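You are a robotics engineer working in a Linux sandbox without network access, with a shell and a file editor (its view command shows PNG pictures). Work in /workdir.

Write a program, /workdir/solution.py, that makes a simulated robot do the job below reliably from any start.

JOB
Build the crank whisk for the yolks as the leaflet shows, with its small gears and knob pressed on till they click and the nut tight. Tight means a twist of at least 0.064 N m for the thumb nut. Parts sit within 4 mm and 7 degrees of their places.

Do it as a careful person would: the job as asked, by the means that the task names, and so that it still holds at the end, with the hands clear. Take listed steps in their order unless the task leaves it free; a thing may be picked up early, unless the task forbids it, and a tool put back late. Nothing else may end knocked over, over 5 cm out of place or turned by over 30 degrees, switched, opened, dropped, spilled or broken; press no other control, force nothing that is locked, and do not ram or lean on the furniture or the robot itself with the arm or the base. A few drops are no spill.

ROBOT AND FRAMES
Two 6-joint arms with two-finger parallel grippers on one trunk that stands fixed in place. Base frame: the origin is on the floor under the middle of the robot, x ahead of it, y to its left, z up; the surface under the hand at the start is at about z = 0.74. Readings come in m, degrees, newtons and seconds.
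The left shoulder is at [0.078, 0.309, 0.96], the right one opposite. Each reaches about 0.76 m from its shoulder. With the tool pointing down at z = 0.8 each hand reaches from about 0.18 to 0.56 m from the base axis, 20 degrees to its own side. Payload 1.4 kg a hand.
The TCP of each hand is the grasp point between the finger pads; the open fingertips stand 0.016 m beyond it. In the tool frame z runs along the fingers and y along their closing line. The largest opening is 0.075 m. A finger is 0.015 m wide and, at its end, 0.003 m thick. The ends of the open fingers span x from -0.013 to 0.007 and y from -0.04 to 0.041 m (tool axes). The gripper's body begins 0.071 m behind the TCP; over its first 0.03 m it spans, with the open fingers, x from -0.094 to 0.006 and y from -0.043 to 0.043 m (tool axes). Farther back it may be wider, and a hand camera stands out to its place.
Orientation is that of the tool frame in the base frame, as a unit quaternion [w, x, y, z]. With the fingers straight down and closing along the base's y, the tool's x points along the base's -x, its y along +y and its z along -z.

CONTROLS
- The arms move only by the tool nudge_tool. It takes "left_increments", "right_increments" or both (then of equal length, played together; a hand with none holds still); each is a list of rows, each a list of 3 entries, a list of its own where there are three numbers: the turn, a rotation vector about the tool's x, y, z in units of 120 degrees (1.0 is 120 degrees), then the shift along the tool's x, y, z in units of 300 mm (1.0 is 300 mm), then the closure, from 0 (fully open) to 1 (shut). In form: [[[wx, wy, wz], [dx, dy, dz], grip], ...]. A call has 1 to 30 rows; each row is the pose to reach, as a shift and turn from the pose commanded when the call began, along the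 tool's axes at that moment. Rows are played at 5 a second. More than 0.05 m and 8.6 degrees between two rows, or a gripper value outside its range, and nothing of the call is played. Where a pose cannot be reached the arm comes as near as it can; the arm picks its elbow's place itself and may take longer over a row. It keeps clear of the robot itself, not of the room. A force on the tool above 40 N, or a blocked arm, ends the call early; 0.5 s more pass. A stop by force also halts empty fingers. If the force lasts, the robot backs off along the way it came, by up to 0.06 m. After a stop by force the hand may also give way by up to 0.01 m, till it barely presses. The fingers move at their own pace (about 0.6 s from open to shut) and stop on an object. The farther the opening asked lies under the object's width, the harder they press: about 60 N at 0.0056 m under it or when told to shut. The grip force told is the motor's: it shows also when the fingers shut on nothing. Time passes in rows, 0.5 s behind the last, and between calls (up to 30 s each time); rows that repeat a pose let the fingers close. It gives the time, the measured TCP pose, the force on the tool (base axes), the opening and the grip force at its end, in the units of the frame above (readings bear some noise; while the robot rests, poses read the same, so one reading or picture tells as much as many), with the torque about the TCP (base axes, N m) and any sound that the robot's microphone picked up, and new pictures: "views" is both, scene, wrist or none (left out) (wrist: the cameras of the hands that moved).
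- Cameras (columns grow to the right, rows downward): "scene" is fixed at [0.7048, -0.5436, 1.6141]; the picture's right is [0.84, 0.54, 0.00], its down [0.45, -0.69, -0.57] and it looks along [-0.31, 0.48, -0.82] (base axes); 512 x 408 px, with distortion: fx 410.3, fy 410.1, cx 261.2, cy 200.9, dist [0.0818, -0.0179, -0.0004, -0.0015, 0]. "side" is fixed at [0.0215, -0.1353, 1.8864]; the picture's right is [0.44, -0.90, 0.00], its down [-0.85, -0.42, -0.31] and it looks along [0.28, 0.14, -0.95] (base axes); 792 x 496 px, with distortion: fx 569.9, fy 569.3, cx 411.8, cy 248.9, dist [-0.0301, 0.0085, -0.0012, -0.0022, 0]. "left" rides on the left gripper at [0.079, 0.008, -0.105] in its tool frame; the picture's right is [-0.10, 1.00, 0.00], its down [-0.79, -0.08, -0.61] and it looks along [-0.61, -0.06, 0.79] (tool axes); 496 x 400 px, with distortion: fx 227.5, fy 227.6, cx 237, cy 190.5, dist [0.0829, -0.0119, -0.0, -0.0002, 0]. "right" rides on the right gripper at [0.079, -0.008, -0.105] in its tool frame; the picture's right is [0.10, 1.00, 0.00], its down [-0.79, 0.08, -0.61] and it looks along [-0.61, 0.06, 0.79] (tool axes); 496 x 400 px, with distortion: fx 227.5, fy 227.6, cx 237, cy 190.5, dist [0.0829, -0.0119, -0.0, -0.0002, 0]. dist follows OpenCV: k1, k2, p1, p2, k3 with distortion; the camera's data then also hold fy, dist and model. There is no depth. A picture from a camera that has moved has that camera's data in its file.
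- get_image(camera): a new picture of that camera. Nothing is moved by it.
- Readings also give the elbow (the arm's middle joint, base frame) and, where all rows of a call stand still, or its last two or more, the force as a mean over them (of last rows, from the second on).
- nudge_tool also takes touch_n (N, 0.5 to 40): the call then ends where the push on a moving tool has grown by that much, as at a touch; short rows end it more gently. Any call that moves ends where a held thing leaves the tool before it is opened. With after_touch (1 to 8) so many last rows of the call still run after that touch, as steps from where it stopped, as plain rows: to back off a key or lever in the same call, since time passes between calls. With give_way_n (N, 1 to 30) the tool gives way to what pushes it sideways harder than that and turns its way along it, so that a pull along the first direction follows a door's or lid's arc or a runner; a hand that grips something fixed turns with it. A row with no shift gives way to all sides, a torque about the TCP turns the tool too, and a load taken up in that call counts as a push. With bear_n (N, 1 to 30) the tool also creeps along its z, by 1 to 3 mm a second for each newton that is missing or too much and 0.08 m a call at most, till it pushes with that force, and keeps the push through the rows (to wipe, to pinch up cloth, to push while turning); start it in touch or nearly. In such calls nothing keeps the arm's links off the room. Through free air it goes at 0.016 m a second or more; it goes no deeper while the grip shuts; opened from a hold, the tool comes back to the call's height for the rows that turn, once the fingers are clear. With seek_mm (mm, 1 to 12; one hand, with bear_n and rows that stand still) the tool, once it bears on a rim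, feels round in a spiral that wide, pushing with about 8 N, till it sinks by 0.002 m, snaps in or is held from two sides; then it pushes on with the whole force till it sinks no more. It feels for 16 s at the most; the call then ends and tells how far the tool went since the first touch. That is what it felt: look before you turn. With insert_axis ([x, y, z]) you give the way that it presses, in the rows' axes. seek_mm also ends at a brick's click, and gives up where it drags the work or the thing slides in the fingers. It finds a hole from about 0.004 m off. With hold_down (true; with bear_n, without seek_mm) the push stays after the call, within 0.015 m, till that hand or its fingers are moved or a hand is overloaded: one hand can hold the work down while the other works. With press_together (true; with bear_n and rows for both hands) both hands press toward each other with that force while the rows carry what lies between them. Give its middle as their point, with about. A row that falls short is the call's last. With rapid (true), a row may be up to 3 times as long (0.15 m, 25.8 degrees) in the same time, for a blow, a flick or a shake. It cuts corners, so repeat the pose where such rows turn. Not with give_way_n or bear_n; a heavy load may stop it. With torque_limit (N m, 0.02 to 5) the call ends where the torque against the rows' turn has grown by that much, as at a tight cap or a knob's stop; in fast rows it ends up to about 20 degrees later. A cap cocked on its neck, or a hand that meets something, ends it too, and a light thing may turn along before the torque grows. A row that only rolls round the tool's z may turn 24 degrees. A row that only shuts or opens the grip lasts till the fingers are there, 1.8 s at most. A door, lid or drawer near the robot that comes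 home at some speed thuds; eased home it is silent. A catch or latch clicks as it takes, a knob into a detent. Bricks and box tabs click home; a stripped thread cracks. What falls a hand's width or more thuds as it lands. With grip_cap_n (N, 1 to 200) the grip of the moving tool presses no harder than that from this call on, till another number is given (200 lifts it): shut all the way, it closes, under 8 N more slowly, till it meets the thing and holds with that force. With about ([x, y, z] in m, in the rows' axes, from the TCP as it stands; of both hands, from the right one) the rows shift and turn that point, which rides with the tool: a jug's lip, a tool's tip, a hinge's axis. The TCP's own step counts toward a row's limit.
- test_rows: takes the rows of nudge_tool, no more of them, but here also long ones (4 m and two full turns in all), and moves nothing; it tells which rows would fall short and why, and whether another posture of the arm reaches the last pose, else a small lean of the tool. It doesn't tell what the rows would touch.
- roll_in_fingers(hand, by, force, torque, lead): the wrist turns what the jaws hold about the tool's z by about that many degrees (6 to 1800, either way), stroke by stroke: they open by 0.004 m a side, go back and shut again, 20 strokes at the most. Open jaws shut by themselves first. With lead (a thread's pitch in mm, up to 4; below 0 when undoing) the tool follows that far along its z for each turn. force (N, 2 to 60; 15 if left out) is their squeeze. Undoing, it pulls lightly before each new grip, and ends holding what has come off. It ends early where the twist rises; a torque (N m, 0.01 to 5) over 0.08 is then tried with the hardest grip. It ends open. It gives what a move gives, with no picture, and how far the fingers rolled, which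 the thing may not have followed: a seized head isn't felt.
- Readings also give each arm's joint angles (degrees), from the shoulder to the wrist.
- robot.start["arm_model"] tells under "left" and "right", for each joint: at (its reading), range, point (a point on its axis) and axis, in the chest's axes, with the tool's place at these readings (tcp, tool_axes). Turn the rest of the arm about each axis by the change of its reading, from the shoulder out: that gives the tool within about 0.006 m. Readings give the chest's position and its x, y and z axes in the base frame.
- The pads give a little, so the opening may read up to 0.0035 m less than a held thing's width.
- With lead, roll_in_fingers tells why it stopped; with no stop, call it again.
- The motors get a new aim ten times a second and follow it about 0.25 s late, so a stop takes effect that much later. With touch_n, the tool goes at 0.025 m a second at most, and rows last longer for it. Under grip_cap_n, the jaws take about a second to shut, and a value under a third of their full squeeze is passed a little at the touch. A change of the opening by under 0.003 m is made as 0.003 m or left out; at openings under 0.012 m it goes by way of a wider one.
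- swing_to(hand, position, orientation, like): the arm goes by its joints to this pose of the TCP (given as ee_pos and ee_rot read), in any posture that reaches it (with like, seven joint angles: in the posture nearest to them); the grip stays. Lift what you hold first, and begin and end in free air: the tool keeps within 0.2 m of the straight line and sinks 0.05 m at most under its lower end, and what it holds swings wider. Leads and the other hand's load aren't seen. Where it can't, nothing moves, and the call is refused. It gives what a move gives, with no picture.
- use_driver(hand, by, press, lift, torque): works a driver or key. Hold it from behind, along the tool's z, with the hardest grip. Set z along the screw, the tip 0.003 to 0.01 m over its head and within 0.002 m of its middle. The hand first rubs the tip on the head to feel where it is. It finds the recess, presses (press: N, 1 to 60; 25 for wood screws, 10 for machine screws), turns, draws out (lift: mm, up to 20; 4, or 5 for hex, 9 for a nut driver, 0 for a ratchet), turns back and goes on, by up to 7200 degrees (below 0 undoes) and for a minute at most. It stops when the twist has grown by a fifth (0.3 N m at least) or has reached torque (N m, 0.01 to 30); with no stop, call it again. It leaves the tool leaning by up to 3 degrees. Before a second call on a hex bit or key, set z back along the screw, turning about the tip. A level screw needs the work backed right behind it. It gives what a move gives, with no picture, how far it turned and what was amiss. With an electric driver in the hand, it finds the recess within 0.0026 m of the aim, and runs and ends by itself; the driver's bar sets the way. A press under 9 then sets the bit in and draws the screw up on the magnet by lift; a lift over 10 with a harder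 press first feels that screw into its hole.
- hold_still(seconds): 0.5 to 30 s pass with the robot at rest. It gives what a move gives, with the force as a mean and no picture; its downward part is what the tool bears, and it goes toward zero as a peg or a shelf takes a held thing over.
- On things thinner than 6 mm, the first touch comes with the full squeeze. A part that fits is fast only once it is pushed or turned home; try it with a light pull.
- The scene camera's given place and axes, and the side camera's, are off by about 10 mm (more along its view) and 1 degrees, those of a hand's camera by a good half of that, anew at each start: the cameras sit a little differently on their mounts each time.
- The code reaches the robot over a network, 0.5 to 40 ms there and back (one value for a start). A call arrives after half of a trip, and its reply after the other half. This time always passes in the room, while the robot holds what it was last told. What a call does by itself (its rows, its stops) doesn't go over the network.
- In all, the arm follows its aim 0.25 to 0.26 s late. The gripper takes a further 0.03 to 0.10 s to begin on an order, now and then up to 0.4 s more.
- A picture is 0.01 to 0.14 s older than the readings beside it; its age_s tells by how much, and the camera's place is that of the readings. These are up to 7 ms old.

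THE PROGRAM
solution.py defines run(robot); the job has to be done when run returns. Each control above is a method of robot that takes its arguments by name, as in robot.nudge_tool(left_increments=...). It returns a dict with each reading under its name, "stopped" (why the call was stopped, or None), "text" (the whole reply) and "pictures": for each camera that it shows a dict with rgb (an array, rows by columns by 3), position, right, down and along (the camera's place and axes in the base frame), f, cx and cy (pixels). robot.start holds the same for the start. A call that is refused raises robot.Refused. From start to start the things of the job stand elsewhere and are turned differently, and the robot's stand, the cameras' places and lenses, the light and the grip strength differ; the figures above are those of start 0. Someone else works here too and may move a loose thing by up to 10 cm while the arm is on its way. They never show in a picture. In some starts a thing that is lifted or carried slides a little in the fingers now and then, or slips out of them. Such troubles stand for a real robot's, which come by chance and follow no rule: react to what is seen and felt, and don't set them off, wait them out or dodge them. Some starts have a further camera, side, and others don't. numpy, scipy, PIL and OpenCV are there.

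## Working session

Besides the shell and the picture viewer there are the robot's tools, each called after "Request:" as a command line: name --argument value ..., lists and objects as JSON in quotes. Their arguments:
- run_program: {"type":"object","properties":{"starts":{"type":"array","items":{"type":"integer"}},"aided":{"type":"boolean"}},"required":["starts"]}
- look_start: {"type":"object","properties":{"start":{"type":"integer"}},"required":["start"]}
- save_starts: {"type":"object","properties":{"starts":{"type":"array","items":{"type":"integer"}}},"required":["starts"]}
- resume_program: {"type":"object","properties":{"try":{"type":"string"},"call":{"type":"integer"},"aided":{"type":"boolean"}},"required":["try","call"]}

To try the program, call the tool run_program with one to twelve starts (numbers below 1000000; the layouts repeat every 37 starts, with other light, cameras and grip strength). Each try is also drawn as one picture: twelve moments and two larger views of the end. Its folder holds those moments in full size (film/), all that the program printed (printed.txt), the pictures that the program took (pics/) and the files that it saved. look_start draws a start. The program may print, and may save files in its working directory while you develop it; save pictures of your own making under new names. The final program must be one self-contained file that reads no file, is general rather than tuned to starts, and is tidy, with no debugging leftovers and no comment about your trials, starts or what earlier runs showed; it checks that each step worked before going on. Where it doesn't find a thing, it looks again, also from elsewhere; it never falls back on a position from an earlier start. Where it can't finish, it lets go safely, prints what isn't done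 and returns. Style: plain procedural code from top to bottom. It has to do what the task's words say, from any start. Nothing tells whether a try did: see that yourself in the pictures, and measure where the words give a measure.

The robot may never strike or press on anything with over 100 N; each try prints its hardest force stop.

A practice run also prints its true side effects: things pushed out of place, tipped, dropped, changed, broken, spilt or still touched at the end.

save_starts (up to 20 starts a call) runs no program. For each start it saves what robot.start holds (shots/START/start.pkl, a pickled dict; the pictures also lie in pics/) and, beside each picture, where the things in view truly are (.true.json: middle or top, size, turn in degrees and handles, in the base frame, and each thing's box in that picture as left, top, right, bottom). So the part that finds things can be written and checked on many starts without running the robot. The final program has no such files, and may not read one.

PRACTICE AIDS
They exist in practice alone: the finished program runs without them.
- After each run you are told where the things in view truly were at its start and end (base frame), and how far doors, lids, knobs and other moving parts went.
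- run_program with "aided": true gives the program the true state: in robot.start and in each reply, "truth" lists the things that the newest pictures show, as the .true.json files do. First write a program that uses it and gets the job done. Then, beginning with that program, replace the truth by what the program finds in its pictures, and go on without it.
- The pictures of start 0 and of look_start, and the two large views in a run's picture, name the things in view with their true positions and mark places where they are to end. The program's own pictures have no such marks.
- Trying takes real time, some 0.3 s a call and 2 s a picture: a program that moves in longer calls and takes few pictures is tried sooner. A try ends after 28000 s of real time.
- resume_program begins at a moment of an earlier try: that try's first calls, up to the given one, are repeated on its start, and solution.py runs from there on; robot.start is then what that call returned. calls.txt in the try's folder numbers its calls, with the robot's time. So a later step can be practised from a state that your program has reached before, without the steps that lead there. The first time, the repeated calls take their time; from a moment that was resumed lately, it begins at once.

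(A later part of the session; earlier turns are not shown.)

```bash
cd /workdir && cat src/m_job.py src/k_fit.py
```

```text
# The leaflet's steps: each part, the part that bears it, and its seat on that one.
STEPS = [("beater", "bowl", in_mm(*at, 7)) for at in SOCKETS] + [("lid", "bowl", in_mm(0, 0, 78))] \
    + [("small gear", "lid", in_mm(*at, 15.5)) for at in SOCKETS] \
    + [("drive gear", "lid", in_mm(*POST, 15)), ("cover", "lid", in_mm(0, 0, 15)),
       ("crank", "lid", in_mm(*POST, 51.5, CRANK_TURN)), ("nut", "lid", in_mm(*POST, 73.5)),
       ("knob", "crank", in_mm(58.1, 0, 3.3))]
CLICKING = ("small gear", "knob")


def stand_bowl():
    """Find the bowl, and move it if it is not in a good place for the work. Beaters that stand in it ride along."""
    for _ in range(6):
        bowl = loose("bowl")
        views = inspect(bowl)
        if views:
            plan = plan_bowl(bowl) if not bowl.get("shifts") and WORLD["failures"] < 5 else None
            if plan is None:
                bowl["level"] = level_at(bowl["pose"][None, :3, 3])[0]
                for beater in built("beater"):
                    beater.update(pose=bowl["pose"] @ beater["seat"], level=bowl["level"] + beater["seat"][2, 3])
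                return
            hand, grasp, pose = plan
            if room_for(bowl, pose):
                pick(hand, bowl, grasp, views)
                put(hand, pose)
                bowl["shifts"] = 1
    raise Trouble("the bowl is not to be seen")


def give_up_place():
    """Count the bowl as loose again if it is still open and has got too far away to turn the nut in. True if so."""
    bowl = built("bowl")[0]
    post = place(bowl["pose"], np.r_[POST, 0] / 1000)
    if built("lid") or min(reach_of(hand, post) for hand in SIDE) < 0.445:
        return False
    for beater in built("beater"):
        beater["pose"] = shifted(beater["pose"], -UP)
    del bowl["level"]
    bowl["shifts"] = 0
    return True


def seen_seated(thing, base, seat):
    """Whether close pictures show a part right in its seat; it is looked at from new sides while they don't.
    A part that does not show there at all counts as missing again."""
    seen = False
    for _ in range(3):
        if sight_part(thing, base):
            seen = True
            if (np.abs(seat_error(thing, base, seat)) < (3.5, 3, 7, 6)).all():
                return True
    if not seen:
        forget(thing)
        raise Trouble(f"the {thing['kind']} is gone from its seat")
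    return False


def place_part(kind, base, seat):
    """Bring a part into its seat and let it go there."""
    held = [hand for hand in SIDE if ARMS[hand]["held"] is not None]
    if kind == "knob" and not held:
        square("crank", [(0.045, 0, -0.007), (0.035, 0, -0.007)], 0.0075, 10)
    hand = held[0] if held else fetch(kind, base["pose"] @ seat)
    thing = ARMS[hand]["held"]
    line_up(hand, base, seat)
    checkpoint("over " + kind)  #dev
    WORLD["clicked"] = False
    for spread in (0.002, 0.0035):
        aim(hand, base, seat)
        if insert(hand, base, seat, spread) < 3:
            break
    else:
        raise Trouble(f"the {kind} does not go into its seat")
    upright = angle_between(tool(hand)[:3, 2], -UP) < 38
    if kind in CLICKING and not click_home(hand, ARMS[hand]["hold"][:3, 3], 36 if upright else 8):
        raise Trouble(f"the {kind} has missed its seat")
    let_go(hand)
    thing.update(level=base["level"] + seat[2, 3], seat=seat)
    lift(hand, 0.04)


def seated(kind, seat):
    """The part that is in a seat, or None."""
    return next((thing for thing in built(kind) if np.array_equal(thing["seat"], seat)), None)


def fit_part(kind, bearer, seat):
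    """One step of the leaflet: place a part unless it is there already, press it home if it is to click, and check it."""
    if not built("bowl"):
        stand_bowl()
    base = built(bearer)[0]
    WORLD["step"] = kind, base, seat
    if seated(kind, seat) is None:
        place_part(kind, base, seat)
    thing = seated(kind, seat)
    home = seen_seated(thing, base, seat)
    for _ in range(2):
        if kind in CLICKING and not WORLD["clicked"]:
            tamp(thing)
            home = seen_seated(thing, base, seat)
    note("check", kind, home, seat_error(thing, base, seat))  #dev
    if not home or (kind in CLICKING and not WORLD["clicked"]):
        WORLD["undone"].append(f"the {kind} may not be home")


def back_off(hand):
    """Lift a hand clear of what it may touch. If it has lost a part, returns its kind and where that was."""
    arm, loss = ARMS[hand], None
    play_rows(hand, [arm["aim"]], [arm["grip"]])
    thing = arm["held"]
    if thing is not None and not still_held(hand):
        loss = thing["kind"], spot_of(thing["kind"], tool(hand) @ arm["hold"])
        let_go(hand)
        forget(thing)
    if posture_room(hand, arm["q"][None], other=False)[0] < 0.02:
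        lift(hand, 0.05)
    return loss


def recover(trouble):
    """Get the hands free and clear after a step has gone wrong, and look for what was lost."""
    losses = [back_off(hand) for hand in SIDE]
    if isinstance(trouble, Lost) and (find_whisk() < 0.02 or not give_up_place()) and not built("nut"):
        return
    for hand in SIDE:
        if ARMS[hand]["held"] is not None:
            put_aside(hand)
    for loss in filter(None, losses):
        seek(*loss)
    if "place" in WORLD:
        recheck(WORLD.pop("place"), 0.03, age=60)


def attempt(step, *arguments):
    """Do a step, recovering and trying again where it goes wrong. False if it cannot be done."""
    trouble = None
    for WORLD["failures"] in range(12):
        try:
            if trouble is not None:
                recover(trouble)
            step(*arguments)
            return True
        except Exception as error:
            trouble = error
            note("TROUBLE", error, [l.split(", in ")[-1] for l in traceback.format_exc().split("\n") if "File" in l])  #dev
            if not isinstance(error, Trouble): note("CRASH", traceback.format_exc())  #dev
    WORLD["undone"].append(str(trouble))
    return False


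def finish():
    """Leave both hands empty and clear of the work."""
    for hand in ("left", "right", "left"):
        for set_free in (put_aside, put_aside, put_here):
            try:
                back_off(hand)
                if ARMS[hand]["held"] is not None:
                    set_free(hand)
                park(hand)
                break
            except Exception as error:
                WORLD["undone"].append(str(error))


def run(robot):
    robot = Counted(robot)  #dev
    begin(robot)
    steps = list(STEPS)
    if attempt(survey):
        steps = steps[max(len(built()) - 1, 0):]  #dev
        while steps and (steps[0][0] != "knob" or attempt(screw_down)) and attempt(fit_part, *steps[0]):
            steps = [step for step in STEPS if seated(step[0], step[2]) is None]
            checkpoint("before " + (steps[0][0] if steps else "end"))  #dev
    if steps:
        WORLD["undone"].append("not fitted: " + ", ".join(step[0] for step in steps))
    else:
        attempt(square, "crank", [(0.0581, 0, 0.026)], 0.0124, 3)
        attempt(square, "cover", [(0, 0.025, 0.025)], 0.017, 3.5)
        attempt(square, "lid", [(-0.118, 0, 0.014), (-0.1, 0, 0.014)], 0.0107, 2)
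    finish()
    for line in WORLD["undone"]:
        print("Not done:", line)
    judge()  #dev


def push_lead(hand, q, point, force):
    """How far the motors must aim beyond a posture to push down at a point with some force."""
    return -force * jacobian(hand, q, point)[2] / STIFFNESS


def press(hand, poses, point, force):
    """Pass some tool poses while the push at a point of the tool goes over to a new force."""
    arm = ARMS[hand]
    postures = joints_for(hand, np.array(poses))
    aims = np.array([q + arm["sag"] + load_lead(hand, q) + push_lead(hand, q, place(pose, point), force)
                     for q, pose in zip(postures, poses)])
    ramp = np.linspace(arm["aim"], aims[0], max(3, row_count(hand, arm["aim"], aims[0], 0.012)) + 1)[1:]
    return play_rows(hand, np.r_[ramp, aims], [arm["grip"]] * (len(ramp) + len(aims)))


def sink(hand, goal, height, rest):
    """Lower the tool in short steps from a height over a pose, till it is at rest or sticks. Returns its height."""
    target = height
    while height > rest + 0.002 and target > max(height - 0.008, rest - 0.005):
        target -= 0.004
        if move(hand, shifted(goal, UP * target), 0.002, free=False)["stopped"]:
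            raise Trouble(f"the {hand} hand was stopped: {WORLD['reply']['stopped']}")
        height = tool(hand)[2, 3] - goal[2, 3]
    note("  sink", 1000 * target, 1000 * height, 1000 * (tool(hand) - goal)[:2, 3])  #dev
    return height


def insert(hand, base, seat, spread):
    """Lower the held part into its seat. Where it meets the rim, it is tried round about, spread far off;
    where it jams, it is rocked. Returns how many mm it stays too high."""
    arm, goal = ARMS[hand], seat_goal(hand, base, seat)
    spec, foot = HANDLING[arm["held"]["kind"]], arm["hold"][:3, 3]
    entry, rest = spec["entry"] / 1000, spec["rest"] / 1000
    height = sink(hand, goal, entry + 0.004, rest)
    for angle in (0, 120, 240, 60, 180, 300):
        if height < entry - 0.003:
            break
        aside = shifted(goal, yaw_turn(angle) @ (spread, 0, 0))
        settle(hand, shifted(aside, UP * (height + 0.003)), 0.001)
        height = sink(hand, aside, height + 0.003, max(rest, entry - 0.008))
        if height < entry - 0.003:
            goal = aside
            height = sink(hand, goal, height, rest)
    for force in (3, 4, 6):
        if height > rest + 0.002:
            ring = [shifted(goal, yaw_turn(angle) @ (0.001 * force, 0, height)) for angle in range(0, 720, 60)]
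            press(hand, ring + [shifted(goal, UP * height)] * 2, foot, force)
            height = sink(hand, goal, tool(hand)[2, 3] - goal[2, 3], rest)
    press(hand, [shifted(goal, UP * max(min(height, rest + 0.01), rest))], foot, 3)
    press(hand, [shifted(goal, UP * (tool(hand) - goal)[2, 3])], foot, 0.5)
    sight_seat(hand, base, 1)
    note("insert", "error", seat_error(arm["held"], base, seat))  #dev
    return seat_error(arm["held"], base, seat)[1] - spec["rest"]


def click_home(hand, point, most=36):
    """Push down ever harder at a point of the tool, up to some force, till a click is heard.
    False if the push meets nothing."""
    here, borne = tool(hand), True
    if arms_apart(hand, ARMS[hand]["q"]) < 0.07:
        park(OTHER[hand])
    for force in (8, 13, 17, 21, 25, 29, 33, 36):
        if force > most or WORLD["clicked"] or press(hand, [here] * 2, point, force)["stopped"] or ARMS[hand]["barred"]:
            break
        note("  press", force, 1000 * (tool(hand) - here)[:3, 3])  #dev
        borne = force > 8 or (tool(hand) - here)[2, 3] > -0.008
        if not borne or np.linalg.norm((tool(hand) - here)[:2, 3]) > 0.012:
            break
    press(hand, [here], point, 0)
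    return borne


def tip_poses(point):
    """Tool poses, more or less upright, with the tips of the shut fingers at a point."""
    turns = np.array([tool_turn(yaw, lean) for lean in (0, 10, 20, 35) for yaw in range(0, 360, 15)])
    return frame(turns, point - turns @ TIP)


def handiest(goals, *but):
    """The hand and the index of the tool pose that is best reached with shut fingers, the more upright the better."""
    costs = np.array([pose_costs(hand, goals, 0.0, 0.03, obstacles(*but)) for hand in SIDE]) + 40 * (1 + goals[:, 2, 2])
    if np.isinf(costs).all():
        raise Trouble("no finger can reach the place to push")
    hand, index = np.unravel_index(costs.argmin(), costs.shape)
    return list(SIDE)[hand], index


def tamp(thing):
    """Press a part home from above, with the tips of shut fingers."""
    goals = tip_poses(place(thing["pose"], UP * SKINS[thing["kind"]][:, 2].max()))
    hand, best = handiest(goals, thing)
    set_grip(hand, 1.0)
    go_to(hand, shifted(goals[best], UP * 0.03))
    settle(hand, shifted(goals[best], UP * 0.005))
    lower(hand, goals[best], (0, -0.002), 0.002)
    click_home(hand, TIP)
    lift(hand, 0.04)


def twist_of(kind):
    """How many degrees the crank or the cover stands turned on the lid, or the lid on the bowl, from the way it belongs."""
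    bowl, lid, crank, cover = (built(name)[0] for name in ("bowl", "lid", "crank", "cover"))
    views = close_views(lid, 45)
    if sight_base(lid, views) < 0.4 or kind == "crank" and min(sight_crank(views), sight_crank(views)) < 0.6:
        raise Lost("the whisk is not where it was")
    if kind == "crank":
        note("crank twist", heading((inverse(lid["pose"]) @ crank["pose"])[:2, 0]) - CRANK_TURN, nut_truth(True))  #dev
        snap("crank twist", views, [("crank", crank["pose"]), ("lid", lid["pose"])])  #dev
        return wrap(heading((inverse(lid["pose"]) @ crank["pose"])[:2, 0]) - CRANK_TURN)
    thing, views = (cover, views) if kind == "cover" else (bowl, close_views(bowl, 15))
    covers = covers_near(thing["pose"][:3, 3], thing)
    for _ in range(2):
        thing["pose"] = track_pose(SHAPES[thing["kind"]], thing["pose"], views, [1.5, 1.5, 0.4, 0.02, 0.02, 6], covers)
    twist = heading((inverse(lid["pose"]) @ thing["pose"])[:2, 0])
    note(kind, "twist", twist if kind == "cover" else -twist, shown(thing["kind"], thing["pose"], views, covers), nut_truth(True))  #dev
    snap("twist", views, [(thing["kind"], thing["pose"]), ("lid", lid["pose"])])  #dev
    return twist if kind == "cover" else -twist


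def square(kind, levers, half_width, tolerance):
    """Push the crank, the cover or the lid back where it has crept round, with shut fingers. levers are places on it,
    just under the top of a handle of some half width."""
    bowl, thing, balls = built("bowl")[0], built(kind)[0], hand_balls(0.0)
    reach, short, meant = np.linalg.norm(levers[0][:2]), 0.0, None
    for _ in range(14):
        twist = twist_of(kind)
        if abs(twist) < tolerance:
            return
        if meant == 0:
            short, tolerance = (short + twist if short * twist >= 0 else 0.0), min(tolerance + 0.8, max(tolerance, 6))
        meant = twist - np.clip(twist, -22, 22)
        squared = thing["pose"] @ frame(yaw_turn(meant - twist))
        way = np.sign(twist) * squared[:3, :3] @ unit(np.cross(levers[0], UP))
        ends = np.concatenate([tip_poses(place(squared, lever)) for lever in levers])
        for M in ends:
            centres = place(M, balls[:, :3]) - place(M, TIP)
            M[:3, 3] -= way * (half_width + (centres @ way + balls[:, 3])[centres[:, 2] < 0.0105].max())
        ends = ends[hand_room(ends, balls, obstacles(thing, *built("knob"))) > 0.001]
        begins = shifted(ends, -way * (0.008 + 1.05 * reach * np.radians(abs(twist - meant))))
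        hand, best = handiest(begins)
        set_grip(hand, 1.0)
        go_to(hand, shifted(begins[best], UP * 0.03))
        if lower(hand, begins[best], (0.015, 0)):
            move(hand, shifted(ends[best], way * min(0.001 + reach * np.radians(abs(short)), 0.008)), 0.001, free=False)
            note("  push", hand, 1000 * (tool(hand) - ends[best])[:3, 3] @ way, short)  #dev
            move(hand, between(ends[best], begins[best], 0.5), 0.002, free=False)
            unmoved = bowl["pose"]
            move_whisk(thing, squared)
            bowl["pose"] = unmoved
        lift(hand, 0.04)
    raise Trouble(f"the {kind} stands turned")
```

```bash
cd /workdir && cat src/c_fit.py t94.py t95.py t96.py; cat dev.py
```

```text
CELL = 0.0002
MARCH = np.r_[np.arange(0.0008, 0.012, 0.0008), np.arange(0.012, 0.11, 0.002)]


def filled(outline):
    """A polygon drawn into cells, a little smaller than it is, and the corner of these cells."""
    corner = outline.min(0) - 3 * CELL
    cells = np.zeros(np.ceil((outline.max(0) - corner) / CELL + 4).astype(int)[::-1], np.uint8)
    cv2.fillPoly(cells, [np.round((outline - corner) / CELL).astype(np.int32)], 1)
    return cv2.erode(cells, np.ones((3, 3))) > 0, corner


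def revolved(profile, x=0.0, y=0.0, clear=False):
    """A turned shape from (radius, height) in mm, listed up the outside and down the inside."""
    profile = np.array(profile, float) / 1000
    return dict(kind="revolved", profile=profile, at=np.array([x, y, 0]) / 1000, clear=clear,
                cells=filled(np.where(profile == 0, (-2 * CELL, 0), profile)))


def prism(outline, low, high):
    outline = np.array(outline, float) / 1000
    return dict(kind="prism", outline=outline, low=low / 1000, high=high / 1000, clear=False, cells=filled(outline))


def wire(path, radius):
    return dict(kind="wire", path=np.array(path, float) / 1000, radius=radius / 1000, clear=True)


def inside(solids, points):
    """Which points, given in a part's frame, lie in its opaque shapes."""
    found = np.zeros(points.shape[:-1], bool)
    for solid in solids:
        if solid["clear"]:
            continue
        cells, corner = solid["cells"]
        if solid["kind"] == "revolved":
            u, v = np.hypot(points[..., 0] - solid["at"][0], points[..., 1] - solid["at"][1]), points[..., 2]
            level = True
        else:
            u, v = points[..., 0], points[..., 1]
            level = (points[..., 2] > solid["low"] + CELL) & (points[..., 2] < solid["high"] - CELL)
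        column = np.clip((u - corner[0]) / CELL + 0.5, 0, cells.shape[1] - 1).astype(int)
        row = np.clip((v - corner[1]) / CELL + 0.5, 0, cells.shape[0] - 1).astype(int)
        found |= cells[row, column] & level
    return found


def along_lines(starts, ends, spacing):
    """Points spread along line pieces, with their directions."""
    lengths = np.linalg.norm(ends - starts, axis=1)
    counts = np.maximum(np.round(lengths / spacing), 1).astype(int)
    piece = np.repeat(np.arange(len(counts)), counts)
    share = (np.arange(len(piece)) - (np.cumsum(counts) - counts)[piece] + 0.5) / counts[piece]
    return starts[piece] + (ends - starts)[piece] * share[:, None], (ends - starts)[piece] / lengths[piece, None]


def solid_edges(solid, eye, spacing):
    """Creases and contours of a shape as seen from eye: a list of points with their directions."""
    if solid["kind"] == "prism":
        flat = solid["outline"]
        levels = [np.c_[flat, np.full(len(flat), z)] for z in (solid["low"], solid["high"])]
        sides = unit(np.roll(levels[0], -1, 0) - levels[0])
        sharp = np.cross(np.roll(sides, 1, 0), sides)[:, 2] > 0.7
        return [along_lines(level, np.roll(level, -1, 0), 1.5 * spacing) for level in levels] \
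            + [along_lines(levels[0][sharp], levels[1][sharp], 2 * spacing)]
    if solid["kind"] == "wire":
        points, tangents = along_lines(solid["path"][:-1], solid["path"][1:], 3 * spacing)
        across = unit(np.cross(tangents, points - eye)) * solid["radius"]
        return [(points + across, tangents), (points - across, tangents)]
    profile, eye = solid["profile"], eye - solid["at"]
    steps = np.roll(profile, -1, 0) - profile
    normals = unit(steps[:, ::-1] * (1, -1))
    edges = []
    for k, (r, z) in enumerate(profile):
        if r > 0:
            count = int(np.clip(6.3 * r / spacing, 14, 30 + 900 * r))
            angle = np.arange(count) * 2 * np.pi / count
            out = np.stack([np.cos(angle), np.sin(angle), 0 * angle], 1)
            faces = [n[0] * (out @ eye - r) + n[1] * (eye[2] - z) > 0 for n in (normals[k - 1], normals[k])]
            crease = normals[k - 1] @ normals[k] < 0.8
            out = out[(faces[0] != faces[1]) | (crease & (faces[0] | solid["clear"]))]
            edges.append((solid["at"] + r * out + z * UP, out[:, [1, 0, 2]] * (-1, 1, 0)))
        n = normals[k]
        if n[0] > 0.2 and r > 0:
            cosine = (n[0] * r + n[1] * (z - eye[2])) / (n[0] * np.hypot(eye[0], eye[1]) + 1e-9)
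            if abs(cosine) < 0.97:
                angle = np.arctan2(eye[1], eye[0]) + np.arccos(cosine) * np.array([-1, 1])
                out = np.stack([np.cos(angle), np.sin(angle), 0 * angle], 1)
                starts = solid["at"] + r * out + z * UP
                edges.append(along_lines(starts, starts + steps[k, 0] * out + steps[k, 1] * UP, spacing))
    return edges


def part_edges(solids, pose, view, covers=(), spacing=0.0015):
    """The edge points of a part that nothing of itself or of covers hides, with their directions."""
    eye = view["camera"][:3, 3]
    own_eye = place(inverse(pose), eye)
    edges = [edge for solid in solids for edge in solid_edges(solid, own_eye, spacing)]
    points, tangents = (np.concatenate(column) for column in zip(*edges))
    sight = points[:, None] + unit(own_eye - points)[:, None] * MARCH[:, None]
    hidden = inside(solids, sight).any(1)
    for other, other_pose in covers:
        hidden[~hidden] = inside(other, place(inverse(other_pose) @ pose, sight[~hidden])).any(1)
    return place(pose, points[~hidden]), tangents[~hidden] @ pose[:3, :3].T


def edge_pixels(view, points, tangents):
    """Pixels of edge points and the edges' normals there."""
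    spots = project(view, points)
    along = project(view, points + 1e-4 * tangents) - spots
    return spots, unit(along[..., ::-1] * (-1, 1) + 1e-9)


def edge_field(view, blur=0.0):
    """For each pixel its edge's direction, doubled in angle; the length tends to 1 at a clear edge."""
    fields = view.setdefault("fields", {})
    if blur not in fields:
        if blur:
            fields[blur] = cv2.GaussianBlur(edge_field(view), (0, 0), blur)
        else:
            smooth = cv2.GaussianBlur(view["rgb"].astype(np.float32), (0, 0), 0.6)
            level = cv2.GaussianBlur(smooth.mean(-1), (0, 0), 2)[..., None] + 40
            gx, gy = (cv2.Sobel(smooth, -1, a, 1 - a, scale=0.125) / level for a in (1, 0))
            field = np.stack([(gx * gx - gy * gy).mean(-1), (2 * gx * gy).mean(-1)], -1)
            size = (gx * gx + gy * gy).mean(-1, keepdims=True)
            fields[blur] = field / (size + 0.025 ** 2) * view["clear"][..., None]
    return fields[blur]


def agreement(view, spots, normals, blur=0.0):
    field = sample(edge_field(view, blur), spots)
    nx, ny = normals[..., 0], normals[..., 1]
    return field[..., 0] * (nx * nx - ny * ny) + field[..., 1] * 2 * nx * ny


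def support(solids, pose, views, covers=()):
    """How well the pictures show a part's edges at a pose, from 0 to 1."""
    total, count = 0.0, 20.0
    for view in views:
        spots, normals = edge_pixels(view, *part_edges(solids, pose, view, covers))
        total += agreement(view, spots, normals).sum()
        count += sample(view["clear"], spots).sum()
    return total / count


def edge_misses(view, spots, normals, reach):
    """How far along their normals the edges in a picture lie from spots, and how sure that is."""
    offsets = np.arange(-reach - 2, reach + 2.01, 0.25)
    lines = spots[:, None] + normals[:, None] * offsets[:, None]
    along = normals[:, None, ::-1] * (-1, 1)
    colours = sum(sample(view["rgb"], lines + k * along).astype(np.float32) for k in (-1, 0, 1)) / 3
    rise = 4 * gaussian_filter1d(colours, 2.4, 1, order=1)[:, 7:-7]
    strength = np.sqrt((rise ** 2).mean(-1)) / (colours.mean((1, 2))[:, None] + 40)
    before, middle, after, offsets = strength[:, :-2], strength[:, 1:-1], strength[:, 2:], offsets[8:-8]
    merit = (middle >= before) * (middle > after) * middle / (middle + 0.05) * np.exp(-(offsets / reach) ** 2)
    pick = np.arange(len(spots)), merit.argmax(1)
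    bend = np.minimum(before[pick] - 2 * middle[pick] + after[pick], -1e-6)
    miss = offsets[pick[1]] + np.clip(0.125 * (before[pick] - after[pick]) / bend, -0.125, 0.125)
    sure = (merit[pick] > 0) * middle[pick] ** 2 / (middle[pick] ** 2 + 0.03 ** 2)
    return miss, sure * (sample(view["clear"], spots + normals * miss[:, None]) > 0.99)


def fit_pose(solids, pose, views, spread, covers=(), reaches=(4, 3, 2, 1.5, 1.5), expected=None):
    """Draw a part's edges onto those in the pictures.

    spread tells how far (mm and degrees, along and about the axes of the views' frame) it may be from expected.
    """
    expected = pose if expected is None else expected
    prior = np.diag((np.array(spread) * np.r_[[1e-3] * 3, [np.pi / 180] * 3]) ** -2.0)
    for reach in reaches:
        normal, slope = prior.copy(), prior @ twist_between(pose, expected)
        for view in views:
            points, tangents = part_edges(solids, pose, view, covers)
            spots, normals = edge_pixels(view, points, tangents)
            if len(spots) < 5:
                continue
            miss, sure = edge_misses(view, spots, normals, reach)
            shift = ((project(view, points[:, None] + 1e-5 * np.eye(3)) - spots[:, None]) * normals[:, None]).sum(-1)
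            J = np.c_[shift / 1e-5, np.cross(points - pose[:3, 3], shift / 1e-5), normals]
            weight = 2 * sure / (1 + (2.5 * miss / reach) ** 2)
            H, g = J.T @ (J * weight[:, None]), J.T @ (miss * weight)
            shake = H[:6, 6:] @ np.linalg.inv(H[6:, 6:] + np.eye(2) / 0.4 ** 2)
            normal += H[:6, :6] - shake @ H[6:, :6]
            slope += g[:6] - shake @ g[6:]
        pose = nudged(pose, np.linalg.solve(normal, slope))
    return pose


def twist_scores(solids, pose, views, covers=(), spacing=0.003):
    """A function that tells for many small twists of a pose how well the pictures show the part there."""
    seen = []
    for view in views:
        points, tangents = part_edges(solids, pose, view, covers, spacing)
        spots, normals = edge_pixels(view, points, tangents)
        shift = (project(view, points[:, None] + 1e-3 * np.eye(3)) - spots[:, None]) / 1e-3
        moves = np.concatenate([shift, np.cross((points - pose[:3, 3])[..., None], shift, axis=1)], 1)
        seen.append((view, spots[:, None], normals[:, None], moves))

    def scores(twists, blur):
        total, count = 0.0, 10.0
        for view, spots, normals, moves in seen:
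            spots = spots + twists @ moves
            total = total + agreement(view, spots, normals, blur).sum(0)
            count = count + 0.7 * sample(view["clear"], spots).sum(0) + 0.3 * len(spots)
        return total / count

    return scores


def search_pose(solids, poses, views, shifts, blur, covers=()):
    """Try each pose with each shift; returns the best shift of each pose as (score, pose), best first."""
    ranked = []
    for pose in poses:
        scores = twist_scores(solids, pose, views, covers)(np.c_[shifts, 0 * shifts], blur)
        ranked.append((scores.max(), shifted(pose, shifts[scores.argmax()])))
    return sorted(ranked, key=lambda entry: -entry[0])


def hunt_pose(solids, pose, views, spread, covers=(), pivot=None):
    """Narrow a cloud of poses down to the one that the pictures show best."""
    random = np.random.default_rng(0)
    lever = np.zeros(3) if pivot is None else pose[:3, 3] - pivot
    scale = np.array(spread) * np.r_[[1e-3] * 3, [np.pi / 180] * 3]
    scores = twist_scores(solids, pose, views, covers, 0.002)
    cloud = random.normal(size=(900, 6))
    for blur, keep, step in ((2.0, 60, 0.4), (1.0, 40, 0.25), (1.0, 30, 0.15), (0.0, 20, 0.1), (0.0, 10, 0.05),
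                             (0.0, 1, 0)):
        twists = cloud * scale
        twists[:, :3] += np.cross(twists[:, 3:], lever)
        best = np.argsort(0.002 * (cloud ** 2).sum(1) - scores(twists, blur))[:keep]
        cloud = np.r_[cloud[best], cloud[random.choice(best, 300)] + step * random.normal(size=(300, 6))]
    return nudged(pose, twists[best[0]])


def track_pose(solids, pose, views, spread, covers=(), pivot=None):
    """Fit a pose closely; one that lies farther off is taken where the pictures show it clearly better."""
    near, far = (fit_pose(solids, start, views, spread, covers, (3, 2, 1.5, 1.5))
                 for start in (pose, hunt_pose(solids, pose, views, spread, covers, pivot)))
    return far if support(solids, far, views, covers) > 1.06 * support(solids, near, views, covers) else near


def apparent_pose(solids, pose, view, across, along, covers):
    """Where one picture shows a thing, which may be some mm off across and along the line of sight."""
    sight = unit(pose[:3, 3] - view["camera"][:3, 3])
    side = unit(np.cross(view["camera"][:3, 1], sight))
    axes = frame(np.array([side, np.cross(sight, side), sight]))
    edge_field(view)
    return inverse(axes) @ track_pose(solids, axes @ pose, [dict(view, camera=axes @ view["camera"])],
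                                      [across, across, along, 0.1, 0.1, 0.1], [(s, axes @ M) for s, M in covers])


def shift_grid(reach, step, heights=(0.0,)):
    axis = np.arange(-round(reach / step), round(reach / step) + 1) * step
    return np.array([(x, y, z) for x in axis for y in axis for z in heights if np.hypot(x, y) <= reach + step / 2])
from dev import *
def state(run,ck,snapname,hand):
    unck(run,ck); V,items,tr=unsnap(f'runs/{run}/{snapname}.pgz')
    for v in V: ARMS[v['hand']].update(q=v['q'],play=v['play'],gap=v['gap'],aim=v['q'])
    th=min((t for t in WORLD['things'] if t['kind']==items[0][0]),key=lambda t:np.abs(t['pose']-items[0][1]).max())
    ARMS[hand].update(held=th,hold=inverse(tool(hand))@items[0][1]); return V,items,tr
if __name__=='__main__':
  for run,ck,s,h in (('050_start500500',215,'s0376_seatbeater','left'),('050_start216',155,'s0322_seatbeater','right')):
    V,items,tr=state(run,ck,s,h); print(run,WORLD['table'],[np.degrees(a['q']) for a in ARMS.values()])
    thing=ARMS[h]['held']; print('room here',posture_room(h,ARMS[h]['q'][None]),posture_room(h,ARMS[h]['q'][None],other=False), 'hold',ARMS[h]['hold'][:3,2],1000*ARMS[h]['hold'][:3,3])
    options=[]
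    for rest, releases in resting_places(h, h, thing, 4, 0.12):
        as_held = set_down(thing["kind"], thing["pose"][:3, :3], spot_of(thing["kind"], rest))
        releases += [(extra + 3, shifted(pose, UP * 0.005)) for extra, pose in releases] + [(20, as_held)]
        options += [(extra + carry_goal(h, pose, HOVER)[0], pose) for extra, pose in releases]
    options.sort(key=lambda o:o[0])
    for c,p in options[:4]:
        g=carry_goal(h,p,HOVER)[1]; q=joints_for(h,shifted(g,UP*HOVER)); print(round(c,1),spot_of('beater',p),angle_between(p[:3,2],UP),np.degrees(q),posture_room(h,q[None]),arms_apart(h,q),route(h,q,120) is not None)
    for hh in SIDE: print('park',hh,route(hh,mirrored(hh,PARK),120) is not None, arms_apart(hh,mirrored(hh,PARK)))
import glob,re,numpy as np
rows=[]
for f in sorted(glob.glob('runs/0[345]*_start*/log.txt')):
    if int(f[5:8])<35: continue
    plan=None;fresh=False
    for l in open(f):
        m=re.search(r'plan beater (\w+) .*lean (-?\d+) take (\S+) own (\S+)',l)
        if m: plan=m.groups()
        m=re.search(r'gripped beater gap (\S+) (\S+) off \[(.*?)\]',l)
        if m: fresh=True; g=m.groups()
        m=re.search(r'hold beater (\S+) \[(.*?)\]',l)
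        if m and fresh and plan and float(m[1])>0.7:
            fresh=False; t=np.array(m[2].split(),float); rows.append((f[5:-8],plan[0][0],int(plan[1]),float(plan[3]),g[0],g[1],round(t[4],1),round(np.linalg.norm(t[:3]),1)))
print(len(rows)); 
for r in sorted(rows,key=lambda r:-abs(r[6]))[:22]: print(*r)
from collections import defaultdict
d=defaultdict(list)
for r in rows: d[r[2],r[3]].append(r[6])
for k in sorted(d): print(k,len(d[k]),np.round(np.percentile(d[k],[0,50,100]),1))
from dev import *
G,C=grasp_table('beater')
for g,c in zip(G[:,0],C[:,0]):
    lean=round(np.degrees(np.arctan2(g[0,2],-g[2,2])))
    if lean in (66,72,78,-60) and g[2,3]>0.04:
        line=np.arange(72,97,0.5)[:,None]*UP/1000; x,_,z=1000*place(inverse(g),line).T
        ok=(z < 14.5) & (z > -10) & (x < 5.3) & (x > np.maximum(0.94 * z - 17.8, -12))
        print(lean,round(c,3),'contact',1000*line[ok][[0,-1],2],'x',x[ok][[0,-1]],'z',z[ok][[0,-1]],'end at',x[-1].round(1),z[-1].round(1))
print(SKINS['beater'][:,2].max())
import re
for f in sorted(glob.glob('runs/0[345]*_start*/log.txt')):
    if int(f[5:8])<35: continue
    plan=None
    for l in open(f):
        m=re.search(r'plan (.*?) (left|right) .*lean (-?\d+) take (\S+) own (\S+) ?(\w*)',l)
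        if m: plan=m.groups()
        if 'gripped' in l: g=l.split('gripped')[1][:30].strip()
        if ('TROUBLE' in l and ('left the tool' in l or 'slipped out' in l or 'not in the fingers' in l)): print(f[5:-8],plan,g,l.split('TROUBLE')[1][:30])
import glob,pickle,time,sys,os
for _f in sorted(glob.glob('/workdir/src/[a-y]_*.py')): exec(compile(open(_f).read(),_f,'exec'))
np.set_printoptions(precision=2,suppress=True,linewidth=170)
WORLD.update(floor=TABLE,random=np.random.default_rng(0),things=[],doubted=[],failures=0)
def note(*a): pass
def snap(*a,**k): pass
def usual(h): return frame(Rotation.from_euler('ZYZ',[-174.4*SIDE[h],37.727,-90.035],degrees=True).as_matrix(),(0.0792,0.0077*SIDE[h],-0.10477))
def reset():
    for h in SIDE: ARMS[h]=dict(errors=ERROR_MEAN.copy(),held=None,given=usual(h))
reset()
def bgr(im): return cv2.cvtColor(im,cv2.COLOR_RGB2BGR)
def tile(ims,cols,path='/workdir/tmp/a.png'):
    H=max(i.shape[0] for i in ims); W=max(i.shape[1] for i in ims); rows=(len(ims)+cols-1)//cols
    M=np.zeros((rows*H,cols*W,3),np.uint8)
    for k,i in enumerate(ims): M[k//cols*H:k//cols*H+i.shape[0],k%cols*W:k%cols*W+i.shape[1]]=i if i.ndim==3 else i[...,None]
    cv2.imwrite(path,bgr(M))
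def show_err(h):
    e=ARMS[h]['errors']; sc=np.r_[[1000]*3,[57.3]*9,[1000]*3,[57.3]*7,1]; at=0 if h=='left' else 23
    print(h,e*sc); print('  +-',np.sqrt(np.diag(WORLD['doubt']))[at:at+23]*sc)
def virt(v,P,size,px=300,gamma=.75):
    """upright virtual pinhole view centred on P"""
    eye=v['camera'][:3,3]; d=unit(P-eye); r=unit(np.cross(d,UP)); dn=np.cross(d,r); a=(np.arange(px)-px/2+.5)*size/px
    uv=project(v,P+a[None,:,None]*r+a[:,None,None]*dn).astype(np.float32)
    im=cv2.remap(v['rgb'],uv,None,cv2.INTER_CUBIC); im=(255*(im/255)**gamma).astype(np.uint8)
    def to(Q):
        X=np.asarray(Q)-eye; X=X/(X@d)[...,None]*np.linalg.norm(P-eye); return np.stack([X@r,X@dn],-1)*px/size+px/2-.5
    return im,to
def overlay(v,solids,pose,size,px=300,covers=(),centre=None,label=''):
    P,_=part_edges(solids,pose,v,covers); c=(P.min(0)+P.max(0))/2 if centre is None else centre
    im,to=virt(v,c,size,px)
    for p in to(P): cv2.circle(im,tuple(np.round(p*8).astype(int)),6,(255,0,255),-1,cv2.LINE_AA,3)
    cv2.putText(im,label,(3,12),0,.4,(255,255,0)); return im
def load(name):
    D=pickle.load(open(name,'rb')); V,tr,E=D[:3]; reset()
    for h in SIDE: ARMS[h]['errors']=E[h][0] if isinstance(E[h],tuple) else E[h]; ARMS[h]['mount']=None
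    for v in V: v['clear']=clear_area(v); v.setdefault('tag','survey')
    return V,tr
import gzip
def unsnap(f):
    V,items,things,table,tr=pickle.load(gzip.open(f))
    for v in V: v['rgb']=cv2.imdecode(v['rgb'],1); v['clear']=v['clear'].astype(np.float32)
    WORLD.update(things=things,table=table,doubted=[],failures=0); [t.setdefault('level',t['pose'][2,3]) for t in things if t.get('built')]; return V,items,tr
def true_pose(kind,tr):
    name,off={'bowl':('beating bowl',(0,0,.044)),'lid':('gear lid',(-.0267,0,.0393)),'crank':('crank arm',(.025,0,.01))}[kind]
    T=[t for t in tr if t['name']==name]
    if not T: return None
    R=yaw_turn(T[0]['yaw']); return frame(R,np.array(T[0]['centre'])-R@off)
def unck(run,call):
    W,A,T=pickle.load(open(f'/workdir/runs/{run}/ck_{call}.pkl','rb')); WORLD.update(W); ARMS.update(A); WORLD.setdefault('failures',0); WORLD.pop('trees',None); [ARMS[h].setdefault('given',usual(h)) for h in SIDE]
```

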